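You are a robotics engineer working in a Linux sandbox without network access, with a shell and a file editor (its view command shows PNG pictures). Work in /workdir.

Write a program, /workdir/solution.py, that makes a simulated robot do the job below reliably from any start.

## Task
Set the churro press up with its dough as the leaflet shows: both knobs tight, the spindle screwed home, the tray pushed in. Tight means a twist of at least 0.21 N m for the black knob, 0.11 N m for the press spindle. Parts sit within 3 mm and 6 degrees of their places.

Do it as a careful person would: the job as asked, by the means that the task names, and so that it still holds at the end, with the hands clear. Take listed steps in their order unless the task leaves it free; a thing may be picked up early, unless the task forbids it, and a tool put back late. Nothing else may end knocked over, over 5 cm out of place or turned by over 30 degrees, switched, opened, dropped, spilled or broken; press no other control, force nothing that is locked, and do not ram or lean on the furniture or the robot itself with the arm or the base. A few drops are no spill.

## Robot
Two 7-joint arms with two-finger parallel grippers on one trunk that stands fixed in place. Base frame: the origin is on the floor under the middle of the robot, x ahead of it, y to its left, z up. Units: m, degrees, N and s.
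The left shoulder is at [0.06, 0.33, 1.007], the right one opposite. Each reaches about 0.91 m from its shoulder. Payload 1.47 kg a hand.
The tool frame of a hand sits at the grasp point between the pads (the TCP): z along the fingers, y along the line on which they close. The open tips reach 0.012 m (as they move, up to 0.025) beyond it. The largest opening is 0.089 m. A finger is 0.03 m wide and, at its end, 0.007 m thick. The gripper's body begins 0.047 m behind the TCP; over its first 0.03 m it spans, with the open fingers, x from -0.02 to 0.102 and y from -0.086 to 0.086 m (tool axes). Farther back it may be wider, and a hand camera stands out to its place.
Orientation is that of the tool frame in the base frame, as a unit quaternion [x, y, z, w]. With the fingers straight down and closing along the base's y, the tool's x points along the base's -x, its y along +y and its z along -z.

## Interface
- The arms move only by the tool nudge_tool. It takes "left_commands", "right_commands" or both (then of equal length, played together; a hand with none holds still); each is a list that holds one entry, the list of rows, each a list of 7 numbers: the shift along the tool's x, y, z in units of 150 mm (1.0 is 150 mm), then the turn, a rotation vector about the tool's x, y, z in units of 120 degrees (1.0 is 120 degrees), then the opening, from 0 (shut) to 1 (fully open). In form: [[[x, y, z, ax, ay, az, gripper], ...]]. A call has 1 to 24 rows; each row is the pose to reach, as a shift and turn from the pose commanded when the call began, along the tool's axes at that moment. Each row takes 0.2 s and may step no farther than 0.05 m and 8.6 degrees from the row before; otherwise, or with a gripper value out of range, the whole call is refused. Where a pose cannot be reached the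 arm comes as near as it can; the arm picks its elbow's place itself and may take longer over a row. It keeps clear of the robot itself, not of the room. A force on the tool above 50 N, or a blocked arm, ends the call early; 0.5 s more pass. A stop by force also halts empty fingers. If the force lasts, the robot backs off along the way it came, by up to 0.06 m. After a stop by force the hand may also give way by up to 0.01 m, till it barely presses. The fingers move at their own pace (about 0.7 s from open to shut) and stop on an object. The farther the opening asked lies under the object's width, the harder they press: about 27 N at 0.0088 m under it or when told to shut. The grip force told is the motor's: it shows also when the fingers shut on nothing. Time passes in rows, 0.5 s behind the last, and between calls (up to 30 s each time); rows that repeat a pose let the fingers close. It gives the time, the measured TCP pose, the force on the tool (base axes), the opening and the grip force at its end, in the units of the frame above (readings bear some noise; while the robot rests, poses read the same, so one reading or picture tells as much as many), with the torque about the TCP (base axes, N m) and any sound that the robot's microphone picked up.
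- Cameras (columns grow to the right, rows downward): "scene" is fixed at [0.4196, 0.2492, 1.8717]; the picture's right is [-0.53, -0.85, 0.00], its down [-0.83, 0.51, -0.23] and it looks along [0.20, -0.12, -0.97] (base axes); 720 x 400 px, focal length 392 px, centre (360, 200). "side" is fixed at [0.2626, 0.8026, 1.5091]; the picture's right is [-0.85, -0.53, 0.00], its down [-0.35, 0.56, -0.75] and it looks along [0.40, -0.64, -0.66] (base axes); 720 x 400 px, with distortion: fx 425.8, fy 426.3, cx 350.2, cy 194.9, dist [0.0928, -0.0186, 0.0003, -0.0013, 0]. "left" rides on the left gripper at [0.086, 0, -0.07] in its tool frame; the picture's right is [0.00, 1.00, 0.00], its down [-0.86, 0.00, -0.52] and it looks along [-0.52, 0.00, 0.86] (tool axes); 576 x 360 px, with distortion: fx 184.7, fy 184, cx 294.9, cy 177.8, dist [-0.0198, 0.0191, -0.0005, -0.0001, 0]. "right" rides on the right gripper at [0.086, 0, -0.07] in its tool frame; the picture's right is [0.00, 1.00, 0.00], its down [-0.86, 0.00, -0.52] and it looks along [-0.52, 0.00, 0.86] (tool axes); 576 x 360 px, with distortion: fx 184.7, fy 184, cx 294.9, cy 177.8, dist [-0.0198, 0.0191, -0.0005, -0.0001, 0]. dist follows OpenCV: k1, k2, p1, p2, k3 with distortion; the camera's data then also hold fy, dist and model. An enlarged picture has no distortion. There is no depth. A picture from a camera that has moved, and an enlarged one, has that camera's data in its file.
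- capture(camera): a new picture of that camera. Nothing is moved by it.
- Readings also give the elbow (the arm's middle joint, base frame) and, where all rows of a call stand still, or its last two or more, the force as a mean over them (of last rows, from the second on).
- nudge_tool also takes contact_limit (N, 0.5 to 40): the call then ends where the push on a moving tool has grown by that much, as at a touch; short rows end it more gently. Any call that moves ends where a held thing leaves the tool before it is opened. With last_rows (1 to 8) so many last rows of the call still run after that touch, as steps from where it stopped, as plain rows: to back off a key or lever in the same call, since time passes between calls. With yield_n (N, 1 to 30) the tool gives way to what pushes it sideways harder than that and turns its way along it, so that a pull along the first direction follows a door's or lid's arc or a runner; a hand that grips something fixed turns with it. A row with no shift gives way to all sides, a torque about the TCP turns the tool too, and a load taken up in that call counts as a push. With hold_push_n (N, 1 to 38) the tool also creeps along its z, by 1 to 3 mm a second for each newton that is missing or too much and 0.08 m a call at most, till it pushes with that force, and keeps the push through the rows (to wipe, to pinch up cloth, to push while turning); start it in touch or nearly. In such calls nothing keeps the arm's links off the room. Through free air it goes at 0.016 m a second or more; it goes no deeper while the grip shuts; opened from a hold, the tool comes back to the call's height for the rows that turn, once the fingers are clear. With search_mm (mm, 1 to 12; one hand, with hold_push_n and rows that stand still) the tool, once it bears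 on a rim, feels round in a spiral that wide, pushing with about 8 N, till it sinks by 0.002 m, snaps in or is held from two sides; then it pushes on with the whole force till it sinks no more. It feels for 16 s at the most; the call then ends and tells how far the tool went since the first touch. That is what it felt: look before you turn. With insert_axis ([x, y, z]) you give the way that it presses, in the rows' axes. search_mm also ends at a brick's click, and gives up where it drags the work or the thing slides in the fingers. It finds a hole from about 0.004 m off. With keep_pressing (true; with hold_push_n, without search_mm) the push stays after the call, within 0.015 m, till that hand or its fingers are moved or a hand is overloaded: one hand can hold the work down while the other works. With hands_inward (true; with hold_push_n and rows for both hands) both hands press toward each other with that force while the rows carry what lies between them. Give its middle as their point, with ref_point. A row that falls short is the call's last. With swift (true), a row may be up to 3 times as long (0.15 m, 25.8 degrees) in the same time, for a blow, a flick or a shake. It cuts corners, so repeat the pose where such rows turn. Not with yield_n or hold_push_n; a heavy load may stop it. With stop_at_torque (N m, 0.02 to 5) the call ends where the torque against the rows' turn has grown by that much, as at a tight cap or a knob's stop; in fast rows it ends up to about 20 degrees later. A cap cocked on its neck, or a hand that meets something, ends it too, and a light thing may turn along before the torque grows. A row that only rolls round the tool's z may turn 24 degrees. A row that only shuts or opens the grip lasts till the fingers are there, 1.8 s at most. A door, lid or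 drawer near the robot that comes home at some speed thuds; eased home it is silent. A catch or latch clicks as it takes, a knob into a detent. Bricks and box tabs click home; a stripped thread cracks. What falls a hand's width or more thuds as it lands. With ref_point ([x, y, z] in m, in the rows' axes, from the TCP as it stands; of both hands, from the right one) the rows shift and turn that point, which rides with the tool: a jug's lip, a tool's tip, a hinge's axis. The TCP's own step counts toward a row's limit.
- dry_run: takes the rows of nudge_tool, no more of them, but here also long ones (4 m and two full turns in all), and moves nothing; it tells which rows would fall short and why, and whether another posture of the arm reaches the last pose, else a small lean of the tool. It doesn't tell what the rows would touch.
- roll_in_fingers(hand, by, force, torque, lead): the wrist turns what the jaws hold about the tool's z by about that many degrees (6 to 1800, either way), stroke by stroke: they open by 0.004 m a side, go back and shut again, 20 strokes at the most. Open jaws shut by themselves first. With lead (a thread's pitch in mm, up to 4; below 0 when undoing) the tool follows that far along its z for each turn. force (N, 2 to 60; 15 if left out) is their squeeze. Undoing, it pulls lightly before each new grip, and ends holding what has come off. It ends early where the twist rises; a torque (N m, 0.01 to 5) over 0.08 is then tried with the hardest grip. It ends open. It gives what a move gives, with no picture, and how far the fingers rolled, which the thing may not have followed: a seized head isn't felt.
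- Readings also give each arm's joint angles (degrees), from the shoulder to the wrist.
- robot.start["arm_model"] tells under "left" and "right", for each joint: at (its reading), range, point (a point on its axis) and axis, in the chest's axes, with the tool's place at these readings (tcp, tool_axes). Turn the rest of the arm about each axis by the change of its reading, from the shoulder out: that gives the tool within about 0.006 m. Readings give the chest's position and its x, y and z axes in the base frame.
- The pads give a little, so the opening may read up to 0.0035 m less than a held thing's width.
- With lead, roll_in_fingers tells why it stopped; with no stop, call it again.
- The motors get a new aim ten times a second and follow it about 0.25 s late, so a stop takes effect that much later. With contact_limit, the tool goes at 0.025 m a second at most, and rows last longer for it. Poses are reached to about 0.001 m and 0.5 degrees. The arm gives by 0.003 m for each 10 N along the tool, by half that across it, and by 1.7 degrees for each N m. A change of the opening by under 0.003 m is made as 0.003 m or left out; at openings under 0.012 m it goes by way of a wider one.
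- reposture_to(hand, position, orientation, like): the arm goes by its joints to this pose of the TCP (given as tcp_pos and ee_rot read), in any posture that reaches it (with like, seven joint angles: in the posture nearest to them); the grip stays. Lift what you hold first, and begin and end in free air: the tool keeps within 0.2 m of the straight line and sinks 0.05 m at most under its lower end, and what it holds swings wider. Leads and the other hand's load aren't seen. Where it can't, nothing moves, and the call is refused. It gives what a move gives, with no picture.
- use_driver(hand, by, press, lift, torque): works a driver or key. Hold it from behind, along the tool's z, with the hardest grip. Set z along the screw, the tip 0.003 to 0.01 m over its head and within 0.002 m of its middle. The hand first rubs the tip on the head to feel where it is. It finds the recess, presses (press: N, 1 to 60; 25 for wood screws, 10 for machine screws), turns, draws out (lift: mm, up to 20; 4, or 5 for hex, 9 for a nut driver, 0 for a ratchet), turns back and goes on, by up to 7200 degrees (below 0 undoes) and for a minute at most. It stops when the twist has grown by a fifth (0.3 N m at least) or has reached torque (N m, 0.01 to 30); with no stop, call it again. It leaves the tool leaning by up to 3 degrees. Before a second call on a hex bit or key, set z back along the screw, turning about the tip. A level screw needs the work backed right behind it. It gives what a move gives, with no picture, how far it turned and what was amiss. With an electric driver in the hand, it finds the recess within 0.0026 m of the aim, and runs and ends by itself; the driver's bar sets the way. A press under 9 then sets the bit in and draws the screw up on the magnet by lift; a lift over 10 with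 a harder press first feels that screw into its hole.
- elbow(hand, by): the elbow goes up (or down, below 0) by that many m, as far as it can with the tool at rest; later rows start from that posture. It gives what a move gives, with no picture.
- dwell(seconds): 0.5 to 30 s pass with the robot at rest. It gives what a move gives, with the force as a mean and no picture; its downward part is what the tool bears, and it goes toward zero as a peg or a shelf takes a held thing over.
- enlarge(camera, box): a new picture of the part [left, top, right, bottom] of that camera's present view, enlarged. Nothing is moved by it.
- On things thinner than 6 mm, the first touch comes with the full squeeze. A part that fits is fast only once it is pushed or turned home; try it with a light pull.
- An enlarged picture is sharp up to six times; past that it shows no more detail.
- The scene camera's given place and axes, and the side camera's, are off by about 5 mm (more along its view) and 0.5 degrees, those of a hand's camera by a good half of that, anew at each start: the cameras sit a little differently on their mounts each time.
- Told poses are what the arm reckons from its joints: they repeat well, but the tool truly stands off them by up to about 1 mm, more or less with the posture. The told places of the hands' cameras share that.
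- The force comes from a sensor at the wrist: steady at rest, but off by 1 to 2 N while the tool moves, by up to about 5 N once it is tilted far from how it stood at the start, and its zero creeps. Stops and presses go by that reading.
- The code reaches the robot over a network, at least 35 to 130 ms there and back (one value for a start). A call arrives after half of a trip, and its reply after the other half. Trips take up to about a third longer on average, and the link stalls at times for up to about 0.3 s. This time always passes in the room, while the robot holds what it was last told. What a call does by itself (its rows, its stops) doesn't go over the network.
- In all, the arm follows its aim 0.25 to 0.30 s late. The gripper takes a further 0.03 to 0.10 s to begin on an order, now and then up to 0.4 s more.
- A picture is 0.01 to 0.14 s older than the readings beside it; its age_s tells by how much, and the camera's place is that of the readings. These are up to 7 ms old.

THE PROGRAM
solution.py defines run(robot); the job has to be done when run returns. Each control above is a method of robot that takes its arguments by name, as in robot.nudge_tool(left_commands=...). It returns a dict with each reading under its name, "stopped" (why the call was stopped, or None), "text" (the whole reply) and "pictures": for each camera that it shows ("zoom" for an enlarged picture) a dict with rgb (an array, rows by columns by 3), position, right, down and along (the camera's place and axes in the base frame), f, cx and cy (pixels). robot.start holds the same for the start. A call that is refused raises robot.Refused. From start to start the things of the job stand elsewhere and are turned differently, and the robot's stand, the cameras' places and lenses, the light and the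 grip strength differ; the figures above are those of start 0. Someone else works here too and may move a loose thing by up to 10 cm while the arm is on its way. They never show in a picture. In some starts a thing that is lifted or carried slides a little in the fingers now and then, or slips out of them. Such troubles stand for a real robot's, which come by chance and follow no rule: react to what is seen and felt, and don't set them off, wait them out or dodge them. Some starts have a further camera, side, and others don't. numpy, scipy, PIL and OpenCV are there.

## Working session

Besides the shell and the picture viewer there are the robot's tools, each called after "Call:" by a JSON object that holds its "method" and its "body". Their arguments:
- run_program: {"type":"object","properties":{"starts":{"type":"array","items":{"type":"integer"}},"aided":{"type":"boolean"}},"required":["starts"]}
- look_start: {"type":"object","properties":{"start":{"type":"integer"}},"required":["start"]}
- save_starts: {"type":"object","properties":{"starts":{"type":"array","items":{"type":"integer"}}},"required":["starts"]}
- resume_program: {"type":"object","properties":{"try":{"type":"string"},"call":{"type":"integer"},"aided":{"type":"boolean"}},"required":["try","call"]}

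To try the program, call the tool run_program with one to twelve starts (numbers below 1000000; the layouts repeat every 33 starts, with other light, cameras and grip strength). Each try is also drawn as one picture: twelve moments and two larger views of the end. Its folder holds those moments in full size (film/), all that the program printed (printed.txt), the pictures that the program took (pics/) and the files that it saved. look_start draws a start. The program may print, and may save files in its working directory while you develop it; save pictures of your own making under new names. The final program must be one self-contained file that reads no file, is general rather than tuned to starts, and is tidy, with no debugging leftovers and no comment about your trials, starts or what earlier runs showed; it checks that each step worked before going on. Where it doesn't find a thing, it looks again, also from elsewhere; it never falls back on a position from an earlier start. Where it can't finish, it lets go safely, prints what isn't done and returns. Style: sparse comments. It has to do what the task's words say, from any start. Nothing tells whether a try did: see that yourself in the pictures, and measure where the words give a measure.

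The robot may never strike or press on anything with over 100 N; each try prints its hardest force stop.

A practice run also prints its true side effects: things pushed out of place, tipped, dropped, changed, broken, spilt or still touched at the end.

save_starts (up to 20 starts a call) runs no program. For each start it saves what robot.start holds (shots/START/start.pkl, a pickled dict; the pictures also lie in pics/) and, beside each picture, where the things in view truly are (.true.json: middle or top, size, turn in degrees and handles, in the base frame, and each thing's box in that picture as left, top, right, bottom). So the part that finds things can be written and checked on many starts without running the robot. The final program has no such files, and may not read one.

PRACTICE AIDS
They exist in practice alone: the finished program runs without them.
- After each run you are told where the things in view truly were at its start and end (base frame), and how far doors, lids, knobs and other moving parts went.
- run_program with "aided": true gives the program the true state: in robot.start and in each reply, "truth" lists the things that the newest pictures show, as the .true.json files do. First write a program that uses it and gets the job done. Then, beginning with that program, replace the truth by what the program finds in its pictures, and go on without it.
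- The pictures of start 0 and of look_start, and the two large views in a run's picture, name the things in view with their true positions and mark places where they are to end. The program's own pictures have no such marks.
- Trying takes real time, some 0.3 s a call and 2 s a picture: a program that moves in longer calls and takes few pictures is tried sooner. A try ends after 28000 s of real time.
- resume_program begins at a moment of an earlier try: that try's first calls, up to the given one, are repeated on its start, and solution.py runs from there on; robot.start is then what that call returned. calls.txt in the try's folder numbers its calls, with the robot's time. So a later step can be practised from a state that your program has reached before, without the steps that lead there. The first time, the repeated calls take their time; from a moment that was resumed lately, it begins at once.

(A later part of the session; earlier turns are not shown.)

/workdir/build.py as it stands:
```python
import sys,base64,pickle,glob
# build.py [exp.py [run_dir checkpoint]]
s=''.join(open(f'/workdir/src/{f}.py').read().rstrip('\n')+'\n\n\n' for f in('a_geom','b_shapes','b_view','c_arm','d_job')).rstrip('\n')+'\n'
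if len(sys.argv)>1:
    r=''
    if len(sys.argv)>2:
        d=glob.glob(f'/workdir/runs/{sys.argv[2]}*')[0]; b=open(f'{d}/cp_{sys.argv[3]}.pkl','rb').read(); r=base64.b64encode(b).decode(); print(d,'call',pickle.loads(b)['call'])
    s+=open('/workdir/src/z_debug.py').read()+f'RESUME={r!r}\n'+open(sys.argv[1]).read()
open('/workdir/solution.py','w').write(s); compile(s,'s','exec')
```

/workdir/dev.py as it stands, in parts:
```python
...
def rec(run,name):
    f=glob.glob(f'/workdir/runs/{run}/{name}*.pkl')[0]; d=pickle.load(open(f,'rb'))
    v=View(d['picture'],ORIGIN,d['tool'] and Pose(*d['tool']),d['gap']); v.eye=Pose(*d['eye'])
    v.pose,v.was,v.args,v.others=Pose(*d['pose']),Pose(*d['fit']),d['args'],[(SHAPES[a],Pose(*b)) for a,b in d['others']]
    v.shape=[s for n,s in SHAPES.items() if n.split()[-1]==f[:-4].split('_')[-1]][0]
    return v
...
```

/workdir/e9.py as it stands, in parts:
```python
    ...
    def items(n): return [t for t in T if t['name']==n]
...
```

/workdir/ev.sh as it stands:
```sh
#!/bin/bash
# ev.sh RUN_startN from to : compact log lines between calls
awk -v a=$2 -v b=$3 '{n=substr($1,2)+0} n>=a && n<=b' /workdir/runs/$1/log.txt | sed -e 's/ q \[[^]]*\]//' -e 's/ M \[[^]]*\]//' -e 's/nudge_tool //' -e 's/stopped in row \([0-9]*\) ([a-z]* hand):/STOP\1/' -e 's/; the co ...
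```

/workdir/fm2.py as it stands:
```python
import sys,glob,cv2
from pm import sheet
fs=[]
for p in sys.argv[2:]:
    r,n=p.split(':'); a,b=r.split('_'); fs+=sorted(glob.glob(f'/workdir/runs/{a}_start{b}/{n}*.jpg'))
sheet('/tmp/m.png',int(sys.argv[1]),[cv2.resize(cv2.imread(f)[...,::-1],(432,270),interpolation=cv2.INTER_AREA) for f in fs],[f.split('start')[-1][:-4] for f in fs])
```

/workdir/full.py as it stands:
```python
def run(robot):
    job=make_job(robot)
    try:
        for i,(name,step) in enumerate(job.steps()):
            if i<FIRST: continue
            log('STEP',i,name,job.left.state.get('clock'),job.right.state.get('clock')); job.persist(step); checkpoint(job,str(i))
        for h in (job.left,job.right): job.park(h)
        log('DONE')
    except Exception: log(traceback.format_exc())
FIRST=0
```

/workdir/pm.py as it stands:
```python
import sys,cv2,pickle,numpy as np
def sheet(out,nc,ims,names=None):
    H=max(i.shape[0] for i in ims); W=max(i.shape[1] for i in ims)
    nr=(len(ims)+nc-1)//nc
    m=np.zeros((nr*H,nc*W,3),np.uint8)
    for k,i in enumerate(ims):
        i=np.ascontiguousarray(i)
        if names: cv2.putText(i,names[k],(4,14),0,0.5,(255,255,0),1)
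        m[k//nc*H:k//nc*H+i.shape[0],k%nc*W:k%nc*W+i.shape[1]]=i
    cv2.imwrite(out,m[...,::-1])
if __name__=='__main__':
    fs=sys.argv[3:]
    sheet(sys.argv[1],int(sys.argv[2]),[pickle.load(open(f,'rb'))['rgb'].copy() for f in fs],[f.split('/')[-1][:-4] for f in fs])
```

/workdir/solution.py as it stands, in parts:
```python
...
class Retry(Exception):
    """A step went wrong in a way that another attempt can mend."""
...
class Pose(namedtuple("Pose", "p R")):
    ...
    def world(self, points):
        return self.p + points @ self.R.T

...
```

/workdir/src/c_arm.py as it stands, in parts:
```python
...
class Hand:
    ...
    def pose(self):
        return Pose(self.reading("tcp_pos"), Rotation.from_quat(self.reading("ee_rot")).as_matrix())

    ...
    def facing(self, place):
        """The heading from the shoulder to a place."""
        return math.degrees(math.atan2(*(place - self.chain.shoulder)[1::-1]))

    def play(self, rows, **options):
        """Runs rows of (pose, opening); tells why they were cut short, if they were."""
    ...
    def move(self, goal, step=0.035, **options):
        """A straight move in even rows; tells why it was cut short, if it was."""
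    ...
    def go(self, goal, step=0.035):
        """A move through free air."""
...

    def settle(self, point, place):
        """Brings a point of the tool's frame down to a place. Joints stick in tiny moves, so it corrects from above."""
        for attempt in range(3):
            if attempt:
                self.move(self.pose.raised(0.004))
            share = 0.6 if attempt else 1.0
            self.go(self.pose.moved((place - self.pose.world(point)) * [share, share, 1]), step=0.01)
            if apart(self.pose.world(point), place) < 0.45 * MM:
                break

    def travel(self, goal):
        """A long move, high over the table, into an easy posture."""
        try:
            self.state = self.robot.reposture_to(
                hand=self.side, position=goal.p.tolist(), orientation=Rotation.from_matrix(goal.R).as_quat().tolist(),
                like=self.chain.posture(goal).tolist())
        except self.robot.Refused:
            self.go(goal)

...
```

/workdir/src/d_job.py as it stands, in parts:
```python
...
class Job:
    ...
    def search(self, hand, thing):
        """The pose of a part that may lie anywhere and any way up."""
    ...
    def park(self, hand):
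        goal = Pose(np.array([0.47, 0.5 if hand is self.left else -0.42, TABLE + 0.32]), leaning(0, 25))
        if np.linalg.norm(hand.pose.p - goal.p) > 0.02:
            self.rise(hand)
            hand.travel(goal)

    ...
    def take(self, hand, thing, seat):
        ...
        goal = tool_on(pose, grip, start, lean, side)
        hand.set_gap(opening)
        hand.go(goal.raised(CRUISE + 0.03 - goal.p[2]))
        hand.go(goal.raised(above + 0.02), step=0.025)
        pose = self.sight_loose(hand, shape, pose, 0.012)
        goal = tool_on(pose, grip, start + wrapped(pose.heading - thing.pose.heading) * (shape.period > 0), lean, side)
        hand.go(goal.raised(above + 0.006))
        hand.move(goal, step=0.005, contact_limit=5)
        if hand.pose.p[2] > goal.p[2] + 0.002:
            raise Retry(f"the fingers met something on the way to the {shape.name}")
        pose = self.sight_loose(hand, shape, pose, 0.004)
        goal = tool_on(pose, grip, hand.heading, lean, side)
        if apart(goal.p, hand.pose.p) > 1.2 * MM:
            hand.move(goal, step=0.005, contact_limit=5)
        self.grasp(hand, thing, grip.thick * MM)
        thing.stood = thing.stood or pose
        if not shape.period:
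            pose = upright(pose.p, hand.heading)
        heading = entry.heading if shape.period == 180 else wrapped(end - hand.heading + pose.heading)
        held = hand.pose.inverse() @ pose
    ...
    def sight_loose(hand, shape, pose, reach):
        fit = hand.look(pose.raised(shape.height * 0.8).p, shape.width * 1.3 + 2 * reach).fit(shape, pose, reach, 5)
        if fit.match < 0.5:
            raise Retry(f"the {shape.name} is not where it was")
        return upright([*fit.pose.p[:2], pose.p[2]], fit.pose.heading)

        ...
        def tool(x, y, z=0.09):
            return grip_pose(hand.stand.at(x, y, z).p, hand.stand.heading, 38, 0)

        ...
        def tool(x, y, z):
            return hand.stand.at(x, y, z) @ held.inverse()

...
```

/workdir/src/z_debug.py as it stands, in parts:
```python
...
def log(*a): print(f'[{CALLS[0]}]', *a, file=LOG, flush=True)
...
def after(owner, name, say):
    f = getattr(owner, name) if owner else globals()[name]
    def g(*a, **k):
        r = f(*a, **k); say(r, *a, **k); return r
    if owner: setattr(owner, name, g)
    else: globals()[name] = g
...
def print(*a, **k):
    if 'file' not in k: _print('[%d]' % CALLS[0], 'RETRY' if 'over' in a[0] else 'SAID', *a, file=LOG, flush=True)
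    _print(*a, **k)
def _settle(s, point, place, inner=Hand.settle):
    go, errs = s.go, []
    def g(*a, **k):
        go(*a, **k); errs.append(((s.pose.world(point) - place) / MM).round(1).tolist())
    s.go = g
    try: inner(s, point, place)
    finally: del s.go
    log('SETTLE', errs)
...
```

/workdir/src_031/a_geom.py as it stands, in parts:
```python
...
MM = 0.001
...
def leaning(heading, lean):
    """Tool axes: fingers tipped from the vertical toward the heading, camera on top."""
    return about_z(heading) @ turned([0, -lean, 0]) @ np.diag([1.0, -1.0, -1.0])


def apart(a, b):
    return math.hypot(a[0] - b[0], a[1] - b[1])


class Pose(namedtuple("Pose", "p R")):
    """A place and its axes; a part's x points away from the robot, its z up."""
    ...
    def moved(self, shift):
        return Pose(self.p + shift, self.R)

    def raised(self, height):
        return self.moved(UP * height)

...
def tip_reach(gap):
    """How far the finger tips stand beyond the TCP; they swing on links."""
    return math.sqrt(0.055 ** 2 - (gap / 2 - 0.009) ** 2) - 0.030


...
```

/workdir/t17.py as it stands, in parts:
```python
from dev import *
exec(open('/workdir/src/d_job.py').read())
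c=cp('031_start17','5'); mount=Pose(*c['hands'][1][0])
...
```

```bash
cd /workdir && for d in runs/033_start*; do echo "== $d"; grep -E "OFFSET|SEATED seal|RETRY|SETTLE|Error|Failed|CHECKPOINT a|STOP|stopped in" $d/log.txt | sed -e 's/ M \[[^]]*\]//' -e 's/ q \[[^]]*\]//' | cut -c1-130 | sed -n '/OFFSET/,$p'; awk '/CHECKPOINT a/{print "   before:",last} /TRUTH barrel seal/{last=$0} END{print "   end:",last}' $d/log.txt; done
```

```text
== runs/033_start33
[41] OFFSET [-2.71 -1.26  0.  ]
[67] SETTLE [[0.6, 0.0, 0.4], [0.5, 0.1, 0.0], [-0.7, 0.0, -0.3]]
[72] SEATED seal [ 0.25  0.8  75.54] h-0.0 t0.0 [0.25 0.8  0.54] 0.95 0
[73] CHECKPOINT a
[86] SEATED seal [ 0.38  0.87 76.18] h0.0 t0.0 [0.38 0.87 1.18] 0.96 0
   before: [73]   TRUTH barrel seal [0.73, 0.123, 0.818] -130.0 0 [0.815, 0.82]
   end: [87]   TRUTH barrel seal [0.73, 0.123, 0.818] -130.0 0 [0.815, 0.82]
== runs/033_start34
[47] OFFSET [-1.1  -2.84  0.  ]
[62] nudge_tool l [633.7 304.2 999.6] F [-0.9 -1.2 -0.1] gap 0.0 22.1  stopped in row 10 (left hand): the held thing left the tool
[62] RETRY first the left hand did not get there (stopped in row 10 (left hand): the held thing left the tool; the commanded pose 
[63] CHECKPOINT a
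[97] SETTLE [[-0.3, -1.1, -0.4], [-0.8, 0.0, -0.1], [0.2, -0.5, 0.1]]
[102] SEATED seal [ 0.84 -1.7  84.56] h0.0 t0.0 [ 0.84 -1.7   9.56] 0.82 0
   before: [63]   TRUTH barrel seal [0.595, 0.4, 0.752] 172.0 162 [0.74, 0.765]
   end: [102]   TRUTH barrel seal [0.681, 0.077, 0.825] 129.0 165 [0.814, 0.835]
== runs/033_start35
[47] OFFSET [ 1.88 -2.3   0.  ]
[69] SETTLE [[-0.1, -0.0, -0.2]]
[74] SEATED seal [-0.36  0.97 75.12] h-0.0 t0.0 [-0.36  0.97  0.12] 0.52 0
[74] RETRY first the seal is not seen in its place
[75] CHECKPOINT a
[83] nudge_tool l [690.3  69.3 859. ] F [-1.1  1.  -0.2] gap 0.0 17.6 {'contact_limit': 5} stopped in row 18 (left hand): the forc
[88] SEATED seal [ 0.04  0.33 76.36] h0.0 t0.0 [0.04 0.33 1.36] 0.95 0
   before: [75]   TRUTH barrel seal [0.682, 0.078, 0.826] -80.0 17 [0.812, 0.839]
   end: [89]   TRUTH barrel seal [0.68, 0.08, 0.818] -80.0 0 [0.815, 0.82]
== runs/033_start36
[65] OFFSET [ 2.86 -1.25  0.  ]
[91] SETTLE [[0.5, -0.4, -0.1], [0.5, -0.3, 0.4], [0.7, -0.2, 0.1]]
[96] SEATED seal [ 1.42 -1.1  83.72] h-0.0 t0.0 [ 1.42 -1.1   8.72] 0.71 0
[96] RETRY first the seal is not seen in its place
[97] CHECKPOINT a
[105] nudge_tool l [694.2  80.8 858.3] F [-1.4  0.3  1.6] gap 0.0 22.1 {'contact_limit': 5} stopped in row 18 (left hand): the for
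[110] SEATED seal [ 0.28 -0.29 76.38] h-0.0 t0.0 [ 0.28 -0.29  1.38] 0.97 0
   before: [97]   TRUTH barrel seal [0.69, 0.093, 0.825] -110.0 16 [0.815, 0.836]
   end: [111]   TRUTH barrel seal [0.688, 0.094, 0.818] -110.0 0 [0.815, 0.82]
== runs/033_start37
[43] OFFSET [-1.12  1.54  0.  ]
[69] SETTLE [[0.1, -0.6, -0.5], [-0.2, -0.6, 0.9], [0.0, -0.4, 0.4]]
[74] SEATED seal [ 0.84  0.92 75.83] h-0.0 t0.0 [0.84 0.92 0.83] 0.96 0
[75] CHECKPOINT a
[88] SEATED seal [ 1.34  0.45 76.67] h0.0 t0.0 [1.34 0.45 1.67] 0.95 0
   before: [75]   TRUTH barrel seal [0.709, 0.106, 0.818] -120.0 0 [0.815, 0.82]
   end: [89]   TRUTH barrel seal [0.71, 0.105, 0.818] -120.0 0 [0.815, 0.82]
== runs/033_start38
[41] OFFSET [1.86 0.48 0.  ]
[67] SETTLE [[0.6, -0.0, 0.4], [0.6, 0.1, 0.7], [-0.1, -0.9, 0.6]]
[72] SEATED seal [-0.38 -1.05 76.65] h0.0 t0.0 [-0.38 -1.05  1.65] 0.96 0
[73] CHECKPOINT a
[86] SEATED seal [-0.62 -0.84 76.04] h0.0 t0.0 [-0.62 -0.84  1.04] 0.96 0
   before: [73]   TRUTH barrel seal [0.662, 0.12, 0.818] -88.0 0 [0.815, 0.82]
   end: [87]   TRUTH barrel seal [0.662, 0.12, 0.818] -88.0 0 [0.815, 0.82]
== runs/033_start39
[45] OFFSET [-0.58  1.16  0.  ]
[67] SETTLE [[0.2, 0.0, -0.1]]
[72] SEATED seal [ 0.67 -0.83 77.01] h0.0 t0.0 [ 0.67 -0.83  2.01] 0.98 0
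[73] CHECKPOINT a
[81] nudge_tool l [731.1  70.9 858.1] F [ 0.3 -0.5  1. ] gap 0.0 21.2 {'contact_limit': 5} stopped in row 19 (left hand): the forc
[86] SEATED seal [ 0.9  -0.57 76.67] h0.0 t0.0 [ 0.9  -0.57  1.67] 0.97 0
   before: [73]   TRUTH barrel seal [0.724, 0.083, 0.818] -154.0 0 [0.815, 0.82]
   end: [87]   TRUTH barrel seal [0.724, 0.083, 0.818] -154.0 0 [0.815, 0.82]
== runs/033_start40
[65] OFFSET [-1.23  0.83  0.  ]
[79] nudge_tool l [703.4 555.1 884. ] F [-0.4 -0.4 -0.4] gap 0.0 14.7  stopped in row 4 (left hand): the held thing left the tool;
[79] RETRY first the left hand did not get there (stopped in row 4 (left hand): the held thing left the tool; the commanded pose i
[80] CHECKPOINT a
[110] SETTLE [[0.0, 0.1, 0.6]]
[115] SEATED seal [ 0.3  -0.54 76.3 ] h-0.0 t0.0 [ 0.3  -0.54  1.3 ] 0.96 0
   before: [80]   TRUTH barrel seal [0.684, 0.564, 0.742] -93.0 0 [0.74, 0.745]
   end: [116]   TRUTH barrel seal [0.732, 0.126, 0.818] 176.0 0 [0.815, 0.82]
== runs/033_start41
[46] OFFSET [-1.52  2.71  0.  ]
[55] RETRY first the fingers met something on the way to the seal
[56] CHECKPOINT a
[72] nudge_tool l [623.4 469.4 771.3] F [-0.1  0.1  0.3] gap 18.4 0.1 {'contact_limit': 5} stopped in row 4 (left hand): the force
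   before: [56]   TRUTH barrel seal [0.621, 0.495, 0.742] -89.0 0 [0.74, 0.745]
   end: [72]   TRUTH barrel seal [0.621, 0.495, 0.742] -89.0 0 [0.74, 0.745]
== runs/033_start42
[45] OFFSET [-0.07 -1.47  0.  ]
[59] nudge_tool l [619.5 450.5 934.5] F [-0.3  0.1 -0.1] gap 0.0 20.9  stopped in row 6 (left hand): the held thing left the tool;
[59] RETRY first the left hand did not get there (stopped in row 6 (left hand): the held thing left the tool; the commanded pose i
[60] CHECKPOINT a
[90] SETTLE [[0.3, -0.3, -0.4]]
[95] SEATED seal [-0.12 -1.11 76.47] h0.0 t0.0 [-0.12 -1.11  1.47] 1.0 0
   before: [58]   TRUTH barrel seal [0.618, 0.476, 0.777] -105.0 0 [0.775, 0.78]
   end: [96]   TRUTH barrel seal [0.736, 0.126, 0.818] 174.0 180 [0.815, 0.82]
== runs/033_start43
[41] OFFSET [-0.95  3.05  0.  ]
[63] SETTLE [[-0.1, 0.2, -0.1]]
[68] SEATED seal [-0.35 -0.55 76.56] h0.0 t0.0 [-0.35 -0.55  1.56] 0.96 0
[69] CHECKPOINT a
[82] SEATED seal [-0.24 -0.23 76.99] h0.0 t0.0 [-0.24 -0.23  1.99] 0.95 0
   before: [69]   TRUTH barrel seal [0.677, 0.116, 0.818] -62.0 0 [0.815, 0.82]
   end: [83]   TRUTH barrel seal [0.677, 0.116, 0.818] -62.0 0 [0.815, 0.82]
== runs/033_start44
[45] OFFSET [0.25 2.95 0.  ]
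[69] SETTLE [[0.1, 0.6, -0.6], [0.1, 0.2, 0.4]]
[74] SEATED seal [ 0.08  2.91 84.75] h0.0 t0.0 [0.08 2.91 9.75] 0.78 0
[74] RETRY first the seal is not seen in its place
[75] CHECKPOINT a
[88] SEATED seal [ 1.09 -0.28 76.4 ] h-0.0 t0.0 [ 1.09 -0.28  1.4 ] 0.95 0
   before: [75]   TRUTH barrel seal [0.688, 0.105, 0.825] -148.0 17 [0.812, 0.838]
   end: [89]   TRUTH barrel seal [0.687, 0.102, 0.818] -147.0 0 [0.815, 0.82]
```

```bash
cd /workdir && ./ev.sh 033_start41 48 72 150; python3 fm2.py 2 033_41:f025 033_41:f026 2>/dev/null; ls runs/033_start41/*seal*.jpg; cat > e18.py <<'E'
def run(robot):
    job=Job(robot); rng=np.random.default_rng(int(robot.start['left_tcp_pos'][0]*1e5))
    for h,other in ((job.left,job.right),(job.right,job.left)):
        job.park(other)
        for k in range(5):
            P=np.array([rng.uniform(.62,.70),rng.uniform(.05,.16),rng.uniform(.99,1.02)])
            base=Pose(P,leaning(h.facing(P)+rng.uniform(-15,15),rng.uniform(33,45)))
            h.travel(base.raised(.04))
            for name,r in (('A',None),('B',(0,0,4)),('C',(2,2,4)),('D',(4,4,4)),('E',(0,0,8))):
                h.go(base.raised(.02)); h.go(base.moved(np.r_[rng.uniform(-1.5,1.5,2),5]*MM)); errs=[]
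                for a in range(4):
                    if r is None:
                        if a: h.move(h.pose.raised(.004))
                        h.go(h.pose.moved(base.p-h.pose.p),step=.01)
                    else:
                        goal=h.pose.moved(base.p-h.pose.p); back=goal.moved(np.array(r)*MM)
                        h.play([(p,h.opening) for p in (back,back,goal,goal)])
                    errs.append(apart(h.pose.p,base.p)/MM)
                log('ERR',name,*np.round(errs,2))
E
python3 build.py e18.py
```

```text
[48] reposture_to l [ 526.8 465.2 1010.5] F [-0.2 0. -0.2] gap 52.4 0.0 
[48] T [0.621,0.495,0.742] -89.0 0 [0.74,0.745]
[50] l [ 525.6 465.8 1009.4] F [0. 0. 0.3] gap 18.4 0.0 
[51] l [ 626. 467.9 1000.9] F [ 0. -0.1 -0.2] gap 18.4 0.0 
[52] l [624.6 468.7 793.2] F [ 0. 0.1 -0.1] gap 18.4 0.1 
[53] FIT f025_seal loose fit match 0.99 [620.34 494.65 739.83] h-0.0 t0.0 d [-2.1 0.97 0.19]
[54] l [624. 469.9 779.1] F [-0.1 0.3 0.1] gap 18.4 0.1 
[55] l [623.8 469.7 771.3] F [-1.9 -0.1 3.9] gap 18.4 0.0 cl5 
[55] RETRY first the fingers met something on the way to the seal
[56] CHECKPOINT a
[57] l [623.6 469.6 849.2] F [-0.3 -0.1 0.1] gap 18.4 0.1 
[58] l [ 623.4 468.8 1059.8] F [-0.3 -0.3 0.1] gap 18.4 0.0 
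[59] reposture_to l [ 526.6 465.6 1009.6] F [-0.6 0.1 0.5] gap 18.4 0.2 
[61] reposture_to l [ 471.6 584.9 1010. ] F [-0.1 0.3 0. ] gap 18.4 0.1 
[63] reposture_to l [ 373.7 420.6 1009.6] F [-0.4 0. -0.4] gap 18.4 0.1 
[65] reposture_to l [ 544.2 334.7 1009.8] F [-0.3 -0.2 0.2] gap 18.4 0.0 
[66] LEAD 0.82 [622.34 493.35 739.4 ] h0.0 t1.7
[67] l [ 544.1 335. 1010.8] F [-0.3 0.3 0. ] gap 18.4 0.0 
[68] l [625. 467.8 998.7] F [-0.4 -0.3 0.2] gap 18.4 0.1 
[69] l [626.4 468.9 793.4] F [-0.2 -0.2 0.1] gap 18.4 0.0 
[70] FIT f026_seal loose fit match 0.96 [620.31 494.84 739.8 ] h0.0 t0.0 d [-2.09 1.46 0.15]
[71] l [624.1 469.4 779.6] F [-0.4 -0.5 -0.1] gap 18.4 0.0 
[72] l [623.4 469.4 771.3] F [-0.1 0.1 0.3] gap 18.4 0.1 cl5 STOP4 
[72] Traceback (most recent call last):
runs/033_start41/f025_seal.jpg
runs/033_start41/f026_seal.jpg
```

Call:
{"method": "run_program", "body": {"starts": [0,1,2]}}

```text
start 0: the program ran to its end; ended at 438 s after 343 calls; force stops 0; side effects: none; picture: runs/034_start0/film.png
truly, at the start (base frame, m): press stand middle [0.705, 0.122, 0.84], turned -89.0 degrees; star die middle [0.681, 0.407, 0.771], turned -95.0 degrees; barrel seal middle [0.686, 0.546, 0.742], turned -106.0 degrees; press barrel middle [0.558, 0.255, 0.79], turned -105.0 degrees; chilled dough middle [0.648, -0.345, 0.773], turned -51.0 degrees; press piston middle [0.549, 0.428, 0.755], turned -65.0 degrees; press yoke middle [0.819, -0.208, 0.753], turned -113.0 degrees; catch tray middle [0.659, -0.055, 0.75], turned -79.0 degrees; black knob middle [0.576, -0.218, 0.751], turned -83.0 degrees; black knob middle [0.644, -0.191, 0.751], turned -83.0 degrees; press spindle middle [0.673, 0.307, 0.796], turned -95.0 degrees; dough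 dish middle [0.648, -0.345, 0.743], turned -51.0 degrees
truly, at the end (base frame, m): press stand middle [0.705, 0.122, 0.84], turned -89.0 degrees; star die middle [0.681, 0.407, 0.771], turned -95.0 degrees; barrel seal middle [0.686, 0.546, 0.742], turned -106.0 degrees; press barrel middle [0.558, 0.255, 0.79], turned -105.0 degrees; chilled dough middle [0.648, -0.345, 0.773], turned -51.0 degrees; press piston middle [0.549, 0.428, 0.755], turned -65.0 degrees; press yoke middle [0.819, -0.208, 0.753], turned -113.0 degrees; catch tray middle [0.659, -0.055, 0.75], turned -79.0 degrees; black knob middle [0.576, -0.218, 0.751], turned -83.0 degrees; black knob middle [0.644, -0.191, 0.751], turned -83.0 degrees; press spindle middle [0.673, 0.307, 0.796], turned -95.0 degrees; parts block middle [0.677, 0.357, 0.755], turned -95.0 degrees

start 1: the program ran to its end; ended at 432 s after 342 calls; force stops 0; side effects: none; picture: runs/034_start1/film.png
truly, at the start (base frame, m): press stand middle [0.655, 0.079, 0.84], turned -89.0 degrees; star die middle [0.739, 0.473, 0.771], turned -82.0 degrees; barrel seal middle [0.591, 0.555, 0.742], turned -57.0 degrees; press barrel middle [0.71, 0.228, 0.79], turned -110.0 degrees; chilled dough middle [0.643, -0.315, 0.773], turned -123.0 degrees; press piston middle [0.569, 0.423, 0.755], turned -67.0 degrees; press yoke middle [0.792, -0.14, 0.753], turned -86.0 degrees; catch tray middle [0.64, -0.089, 0.75], turned -86.0 degrees; black knob middle [0.689, -0.214, 0.751], turned -117.0 degrees; black knob middle [0.538, -0.2, 0.751], turned -85.0 degrees; press spindle middle [0.753, 0.374, 0.796], turned -82.0 degrees; dough dish middle [0.643, -0.315, 0.743], turned -123.0 degrees
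truly, at the end (base frame, m): press stand middle [0.655, 0.079, 0.84], turned -89.0 degrees; star die middle [0.739, 0.473, 0.771], turned -82.0 degrees; barrel seal middle [0.591, 0.555, 0.742], turned -57.0 degrees; press barrel middle [0.71, 0.228, 0.79], turned -110.0 degrees; chilled dough middle [0.643, -0.315, 0.773], turned -123.0 degrees; press piston middle [0.569, 0.423, 0.755], turned -67.0 degrees; press yoke middle [0.792, -0.14, 0.753], turned -86.0 degrees; catch tray middle [0.64, -0.089, 0.75], turned -86.0 degrees; black knob middle [0.689, -0.214, 0.751], turned -117.0 degrees; black knob middle [0.538, -0.2, 0.751], turned -85.0 degrees; press spindle middle [0.753, 0.374, 0.796], turned -82.0 degrees; parts block middle [0.746, 0.424, 0.755], turned -82.0 degrees

start 2: the program ran to its end; ended at 424 s after 342 calls; force stops 0; side effects: none; picture: runs/034_start2/film.png
truly, at the start (base frame, m): press stand middle [0.656, 0.078, 0.84], turned -84.0 degrees; star die middle [0.834, 0.429, 0.771], turned -104.0 degrees; barrel seal middle [0.689, 0.536, 0.742], turned -58.0 degrees; press barrel middle [0.62, 0.275, 0.79], turned -69.0 degrees; chilled dough middle [0.607, -0.294, 0.773], turned -99.0 degrees; press piston middle [0.7, 0.412, 0.755], turned -92.0 degrees; press yoke middle [0.74, -0.238, 0.753], turned -81.0 degrees; catch tray middle [0.619, -0.089, 0.75], turned -93.0 degrees; black knob middle [0.576, -0.195, 0.751], turned -62.0 degrees; black knob middle [0.659, -0.176, 0.751], turned -98.0 degrees; press spindle middle [0.809, 0.332, 0.796], turned -104.0 degrees
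truly, at the end (base frame, m): press stand middle [0.656, 0.078, 0.84], turned -84.0 degrees; star die middle [0.834, 0.429, 0.771], turned -104.0 degrees; barrel seal middle [0.689, 0.536, 0.742], turned -58.0 degrees; press barrel middle [0.62, 0.275, 0.79], turned -69.0 degrees; chilled dough middle [0.607, -0.294, 0.773], turned -99.0 degrees; press piston middle [0.7, 0.412, 0.755], turned -92.0 degrees; press yoke middle [0.74, -0.238, 0.753], turned -81.0 degrees; catch tray middle [0.619, -0.089, 0.75], turned -93.0 degrees; black knob middle [0.576, -0.195, 0.751], turned -62.0 degrees; black knob middle [0.659, -0.176, 0.751], turned -98.0 degrees; press spindle middle [0.809, 0.332, 0.796], turned -104.0 degrees; parts block middle [0.821, 0.381, 0.755], turned -104.0 degrees; leaflet middle [0.996, 0.288, 0.873], turned -91.0 degrees
```

```bash
cd /workdir && cat runs/034_start*/log.txt | grep ERR | python3 -c "
import sys,numpy as np,collections
D=collections.defaultdict(list)
for l in sys.stdin: w=l.split(); D[w[2]].append(list(map(float,w[3:])))
for k,v in D.items(): v=np.array(v); print(k,'mean',v.mean(0).round(2),'max',v.max(0),'<.4',(v<.4).mean(0).round(2),'best of 3',np.sort(v[:,:3].min(1))[-4:])
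"; python3 fm2.py 2 033_41:f025 033_41:f026; grep -E "^\[(54|55|71|72)\] nudge" runs/033_start41/log.txt | cut -c1-140
```

```text
A mean [0.57 0.59 0.55 0.43] max [1.12 1.43 1.1  0.88] <.4 [0.27 0.27 0.23 0.47] best of 3 [0.61 0.61 0.61 0.71]
B mean [0.48 0.41 0.59 0.62] max [0.91 0.73 1.19 1.22] <.4 [0.37 0.53 0.3  0.27] best of 3 [0.55 0.57 0.63 0.63]
C mean [0.61 0.55 0.5  0.5 ] max [1.25 1.12 1.07 1.16] <.4 [0.27 0.33 0.43 0.43] best of 3 [0.5  0.51 0.56 0.75]
D mean [0.58 0.5  0.48 0.43] max [1.31 1.08 0.92 0.8 ] <.4 [0.3  0.47 0.37 0.4 ] best of 3 [0.57 0.61 0.77 0.92]
E mean [0.55 0.47 0.4  0.42] max [1.2  1.02 0.9  1.  ] <.4 [0.37 0.43 0.6  0.57] best of 3 [0.52 0.6  0.71 0.87]
[54] nudge_tool l [624.  469.9 779.1] F [-0.1  0.3  0.1] M [-0.04, 0.01, -0.01] gap 18.4 0.1 q [-11  31  -3 132  -2 -21   4]   
[55] nudge_tool l [623.8 469.7 771.3] F [-1.9 -0.1  3.9] M [-0.04, -0.01, 0.01] gap 18.4 0.0 q [-11  32  -3 132  -2 -22   4] {'contact_limit
[71] nudge_tool l [624.1 469.4 779.6] F [-0.4 -0.5 -0.1] M [0.05, -0.04, 0.05] gap 18.4 0.0 q [ -9  31  -6 132  -4 -21   7]   
[72] nudge_tool l [623.4 469.4 771.3] F [-0.1  0.1  0.3] M [0.01, -0.01, 0.02] gap 18.4 0.1 q [-10  32  -5 132  -6 -22   7] {'contact_limit'
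```

View /tmp/m.png

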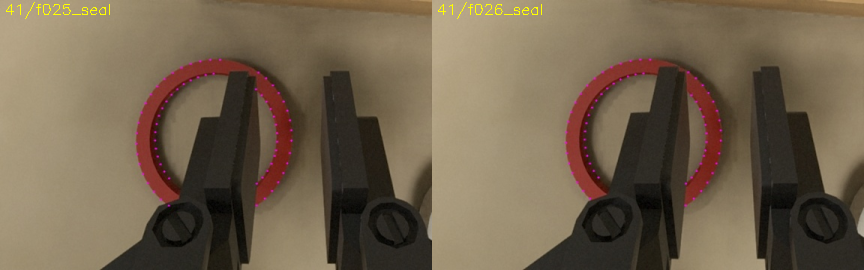

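```bash
cd /workdir && cat > t18.py <<'E'
from dev import *
import re
for d in sorted(glob.glob('runs/033_start*')+glob.glob('runs/031_start*')):
    L=open(d+'/log.txt').read().split('STEP 1 fit')[-1].split('OFFSET')[-1].split('\n')
    i=[k for k,l in enumerate(L) if 'seal sight_loose' in l][0]
    v=rec(d[5:],L[i].split()[2][:4])
    l=[l for l in L[i:] if 'contact_limit' in l][0]
    m=re.search(r'l \[([^\]]*)\] F \[([^\]]*)\].*gap ([\d.]+).* q (\[[^\]]*\])',l); p=np.array(m[1].split(),float)
    lean=180-v.tool.tilt; c=p*MM+v.tool.R@[-.015,0,tip_reach(float(m[3])*MM)]
    print(d[5:],'lean %.1f'%lean,p,'corner',c/MM,'rel',(c-v.was.p)/MM,'F',m[2],m[4])
E
python3 t18.py
```

```text
031_start10 lean 38.0 [728.1 479.2 768.7] corner [731.48 480.4  739.77] rel [ 64.48 -57.2   -0.28] F 0.9 0.2 0.  [ -22   50   -1   86   67   47 -117]
031_start13 lean 38.2 [592.1 471.8 769.2] corner [595.62 472.77 740.28] rel [  6.97 -24.02   0.49] F 0.3 0.9 0.2 [-16  30   2 138   2 -26  -2]
031_start14 lean 38.2 [609.3 475.9 769.5] corner [612.82 476.89 740.58] rel [  7.27 -23.71   0.53] F  0.4  0.7 -0.8 [-16  31   3 134   5 -24  -5]
031_start15 lean 38.0 [614.3 485.1 769.1] corner [617.68 486.34 740.17] rel [  9.27 -23.04  -0.03] F -0.4 -0.2  0.1 [  6  35 -26 132 -24 -24  34]
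031_start16 lean 45.9 [561.7 465.  768.8] corner [567.   459.7  740.63] rel [-17.57 -17.53   0.87] F  0.6 -0.3 -1.7 [  95  -49 -121  129   20   16 -104]
031_start17 lean 46.1 [663.3 506.8 768.6] corner [668.6  501.3  740.46] rel [-18.05 -18.48   0.43] F -0.2 -0.7  1.  [ -21   43   -8   98   74   52 -127]
031_start18 lean 38.1 [620.7 532.5 769.2] corner [624.05 533.87 740.27] rel [  8.87 -22.54   0.36] F 0.7 0.  0.  [-22  34   4 128   8 -20  -8]
031_start19 lean 38.0 [683.9 506.7 769. ] corner [687.29 507.89 740.07] rel [  9.15 -23.6    0.56] F -0.1  0.4  1.5 [ -9  40  -8 116  -4 -14  11]
031_start20 lean 38.2 [637.2 539.6 769.2] corner [640.64 540.83 740.27] rel [  8.92 -23.33   0.18] F -0.4 -0.2  0.9 [-23  36   5 124   8 -19  -8]
031_start21 lean 37.9 [564.6 439.6 768.9] corner [568.01 440.43 739.96] rel [  6.83 -24.43  -0.2 ] F  0.4 -0.1  1.7 [ -41   26   24  126 -146   10  137]
031_start22 lean 38.1 [618.1 536.3 769.5] corner [621.41 537.78 740.57] rel [ 11.23 -23.22   0.42] F 0.5 0.4 0.5 [ -5  35 -18 128 -14 -20  24]
031_start6 lean 38.0 [564.3 431.9 769.1] corner [567.75 432.8  740.16] rel [  7.02 -24.27  -0.1 ] F  0.  -0.4  0.8 [ -43   26   26  127 -142   11  133]
033_start33 lean 38.0 [689.9 520.4 769.4] corner [693.21 521.68 740.46] rel [  8.43 -23.69   0.71] F -0.4  0.1  0.9 [-12  41  -5 114   1 -13   4]
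033_start34 lean 38.0 [596.9 530.7 769.1] corner [600.24 532.03 740.17] rel [  9.91 -22.91   0.04] F -1.2 -1.1  0.3 [  0  34 -25 132 -20 -24  30]
033_start35 lean 38.1 [695.7 512.9 770.4] corner [699.06 514.2  741.47] rel [  9.3  -23.23   0.95] F -0.3  0.   1.8 [-10  41  -6 114  -1 -13   8]
033_start36 lean 38.0 [574.2 450.3 769.4] corner [577.69 451.09 740.47] rel [  6.68 -24.64   0.36] F  0.  -1.3  1.9 [ 17  34 -38 140 -32 -32  40]
033_start37 lean 38.4 [538.8 439.7 769.3] corner [542.54 440.35 740.39] rel [-3.68 24.21  0.86] F -0.1 -2.5  0.4 [ 134  -31 -142  148   23  -35  -33]
033_start38 lean 38.0 [570.2 465.3 769.4] corner [573.67 466.25 740.47] rel [  6.25 -24.03   0.31] F -0.5 -0.5  0.6 [-12  28  -4 143  -3 -28   4]
033_start39 lean 38.0 [565.2 432.2 769.1] corner [568.67 433.1  740.17] rel [  6.62 -23.49   0.08] F -0.2  0.   1.7 [ -42   26   25  126 -143   10  134]
033_start40 lean 38.1 [703.6 555.2 769.3] corner [704.53 558.7  740.37] rel [24.34 -5.36  0.35] F  0.4 -0.4  1.1 [  2  49 -18  89 -40  34  99]
033_start41 lean 38.1 [623.8 469.7 771.3] corner [627.33 470.61 742.37] rel [  6.98 -24.04   2.54] F -1.9 -0.1  3.9 [-11  32  -3 132  -2 -22   4]
033_start42 lean 38.0 [619.6 450.8 769.3] corner [623.07 451.68 740.37] rel [  6.55 -24.41   0.7 ] F -0.2  0.3 -0.3 [  2  33 -17 133 -14 -24  21]
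033_start43 lean 38.2 [683.2 502.7 768.9] corner [686.65 503.93 739.98] rel [  9.01 -23.92   0.35] F -0.2 -0.8 -0.8 [ -7  40 -10 117  -5 -14  13]
033_start44 lean 38.2 [606.1 503.5 769.4] corner [609.62 504.46 740.47] rel [-6.2  23.92  0.52] F -0.7 -0.1  0.7 [-37  34  24 132  24 -24 -32]
```

```bash
cd /workdir && python3 - <<'E'
def sub(f,a,b):
    s=open(f).read(); assert s.count(a)==1,(a,s.count(a)); open(f,'w').write(s.replace(a,b))
J='src/d_job.py'; V='src/b_view.py'; A='src/c_arm.py'
s=open(A).read(); i=s.index('    def settle'); j=s.index('    def travel')
s=s[:i]+'''    def settle(self, point, place):
        """Brings a point of the tool's frame down to a place. Joints stick in tiny moves, so it corrects from above."""
        self.go(self.pose.moved(place - self.pose.world(point)), step=0.01)
        for leeway in np.linspace(0.35, 0.65, 8) * MM:
            if apart(self.pose.world(point), place) > leeway:
                goal = self.pose.moved(place - self.pose.world(point))
                self.play([(goal.raised(height), self.opening) for height in (0.008, 0.008, 0, 0)])

'''+s[j:]
open(A,'w').write(s)
sub(J,'''        if hand.pose.p[2] > goal.p[2] + 0.002:
            raise Retry(f"the fingers met something on the way to the {shape.name}")
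        pose = self.sight_loose(hand, shape, pose, 0.004)
''','''        short = hand.pose.p[2] - goal.p[2]
        if short > 0.0033:
            raise Retry(f"the fingers met something on the way to the {shape.name}")
        pose = self.sight_loose(hand, shape, pose.raised(max(0.0, short - 0.0007)), 0.004)
''')
s=open('src/z_debug.py').read(); i=s.index('def _settle')
open('src/z_debug.py','w').write(s[:i]+"after(Hand, 'settle', lambda r, s, point, place: log('SETTLE', (s.pose.world(point) - place) / MM))\n")
E
sed -n '/def take(/,/def sight_held/p' src/d_job.py; python3 build.py && awk 'length>120' solution.py; python3 -m pyflakes solution.py 2>&1 | head
```

```text
    def take(self, hand, thing, seat):
        """Grips a part; gives its pose in the tool's frame and the heading it is to be set down with."""
        thing.trust -= 1
        if thing.trust < 0 or not self.find(hand, thing):
            thing.trust = -1
            self.recover(hand, thing)
        shape, grip = thing.shape, GRIPS[thing.shape]
        entry = hand.stand @ seat.raised(LEVELS[shape].entry * MM - seat.p[2])
        lean, side, start, end, opening = self.plan(hand, thing, entry)
        pose, above = thing.pose.raised(hand.stand.p[2] - TABLE), shape.height - grip.height * MM
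        goal = tool_on(pose, grip, start, lean, side)
        hand.set_gap(opening)
        hand.go(goal.raised(CRUISE + 0.03 - goal.p[2]))
        hand.go(goal.raised(above + 0.02), step=0.025)
        pose = self.sight_loose(hand, shape, pose, 0.012)
        goal = tool_on(pose, grip, start + wrapped(pose.heading - thing.pose.heading) * (shape.period > 0), lean, side)
        hand.go(goal.raised(above + 0.006))
        hand.move(goal, step=0.005, contact_limit=5)
        short = hand.pose.p[2] - goal.p[2]
        if short > 0.0033:
            raise Retry(f"the fingers met something on the way to the {shape.name}")
        pose = self.sight_loose(hand, shape, pose.raised(max(0.0, short - 0.0007)), 0.004)
        goal = tool_on(pose, grip, hand.heading, lean, side)
        if apart(goal.p, hand.pose.p) > 1.2 * MM:
            hand.move(goal, step=0.005, contact_limit=5)
        self.grasp(hand, thing, grip.thick * MM)
        thing.stood = thing.stood or pose
        if not shape.period:
            pose = upright(pose.p, hand.heading)
        heading = entry.heading if shape.period == 180 else wrapped(end - hand.heading + pose.heading)
        held = hand.pose.inverse() @ pose
        return held if grip.aside else Pose(held.p * [1, 0, 1], held.R), heading

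    @staticmethod
    def grasp(hand, thing, thick):
        wide = hand.opening
        hand.set_gap(GRIPS[thing.shape].shut * MM)
        if not hand.holds(thick):
            hand.set_gap(wide)
            raise Retry(f"the fingers missed the {thing.shape.name}")
        hand.load = Load(thing, [hand.pose], thick)

    @staticmethod
    def sight_loose(hand, shape, pose, reach):
        fit = hand.look(pose.raised(shape.height * 0.8).p, shape.width * 1.3 + 2 * reach).fit(shape, pose, reach, 5)
        if fit.match < 0.5:
            raise Retry(f"the {shape.name} is not where it was")
        return upright([*fit.pose.p[:2], pose.p[2]], fit.pose.heading)

    def sight_held(self, hand, shape, held, others=()):
python3.13: No module named pyflakes
```

```bash
cd /workdir && python3 build.py full.py
```

```text
(no output)
```

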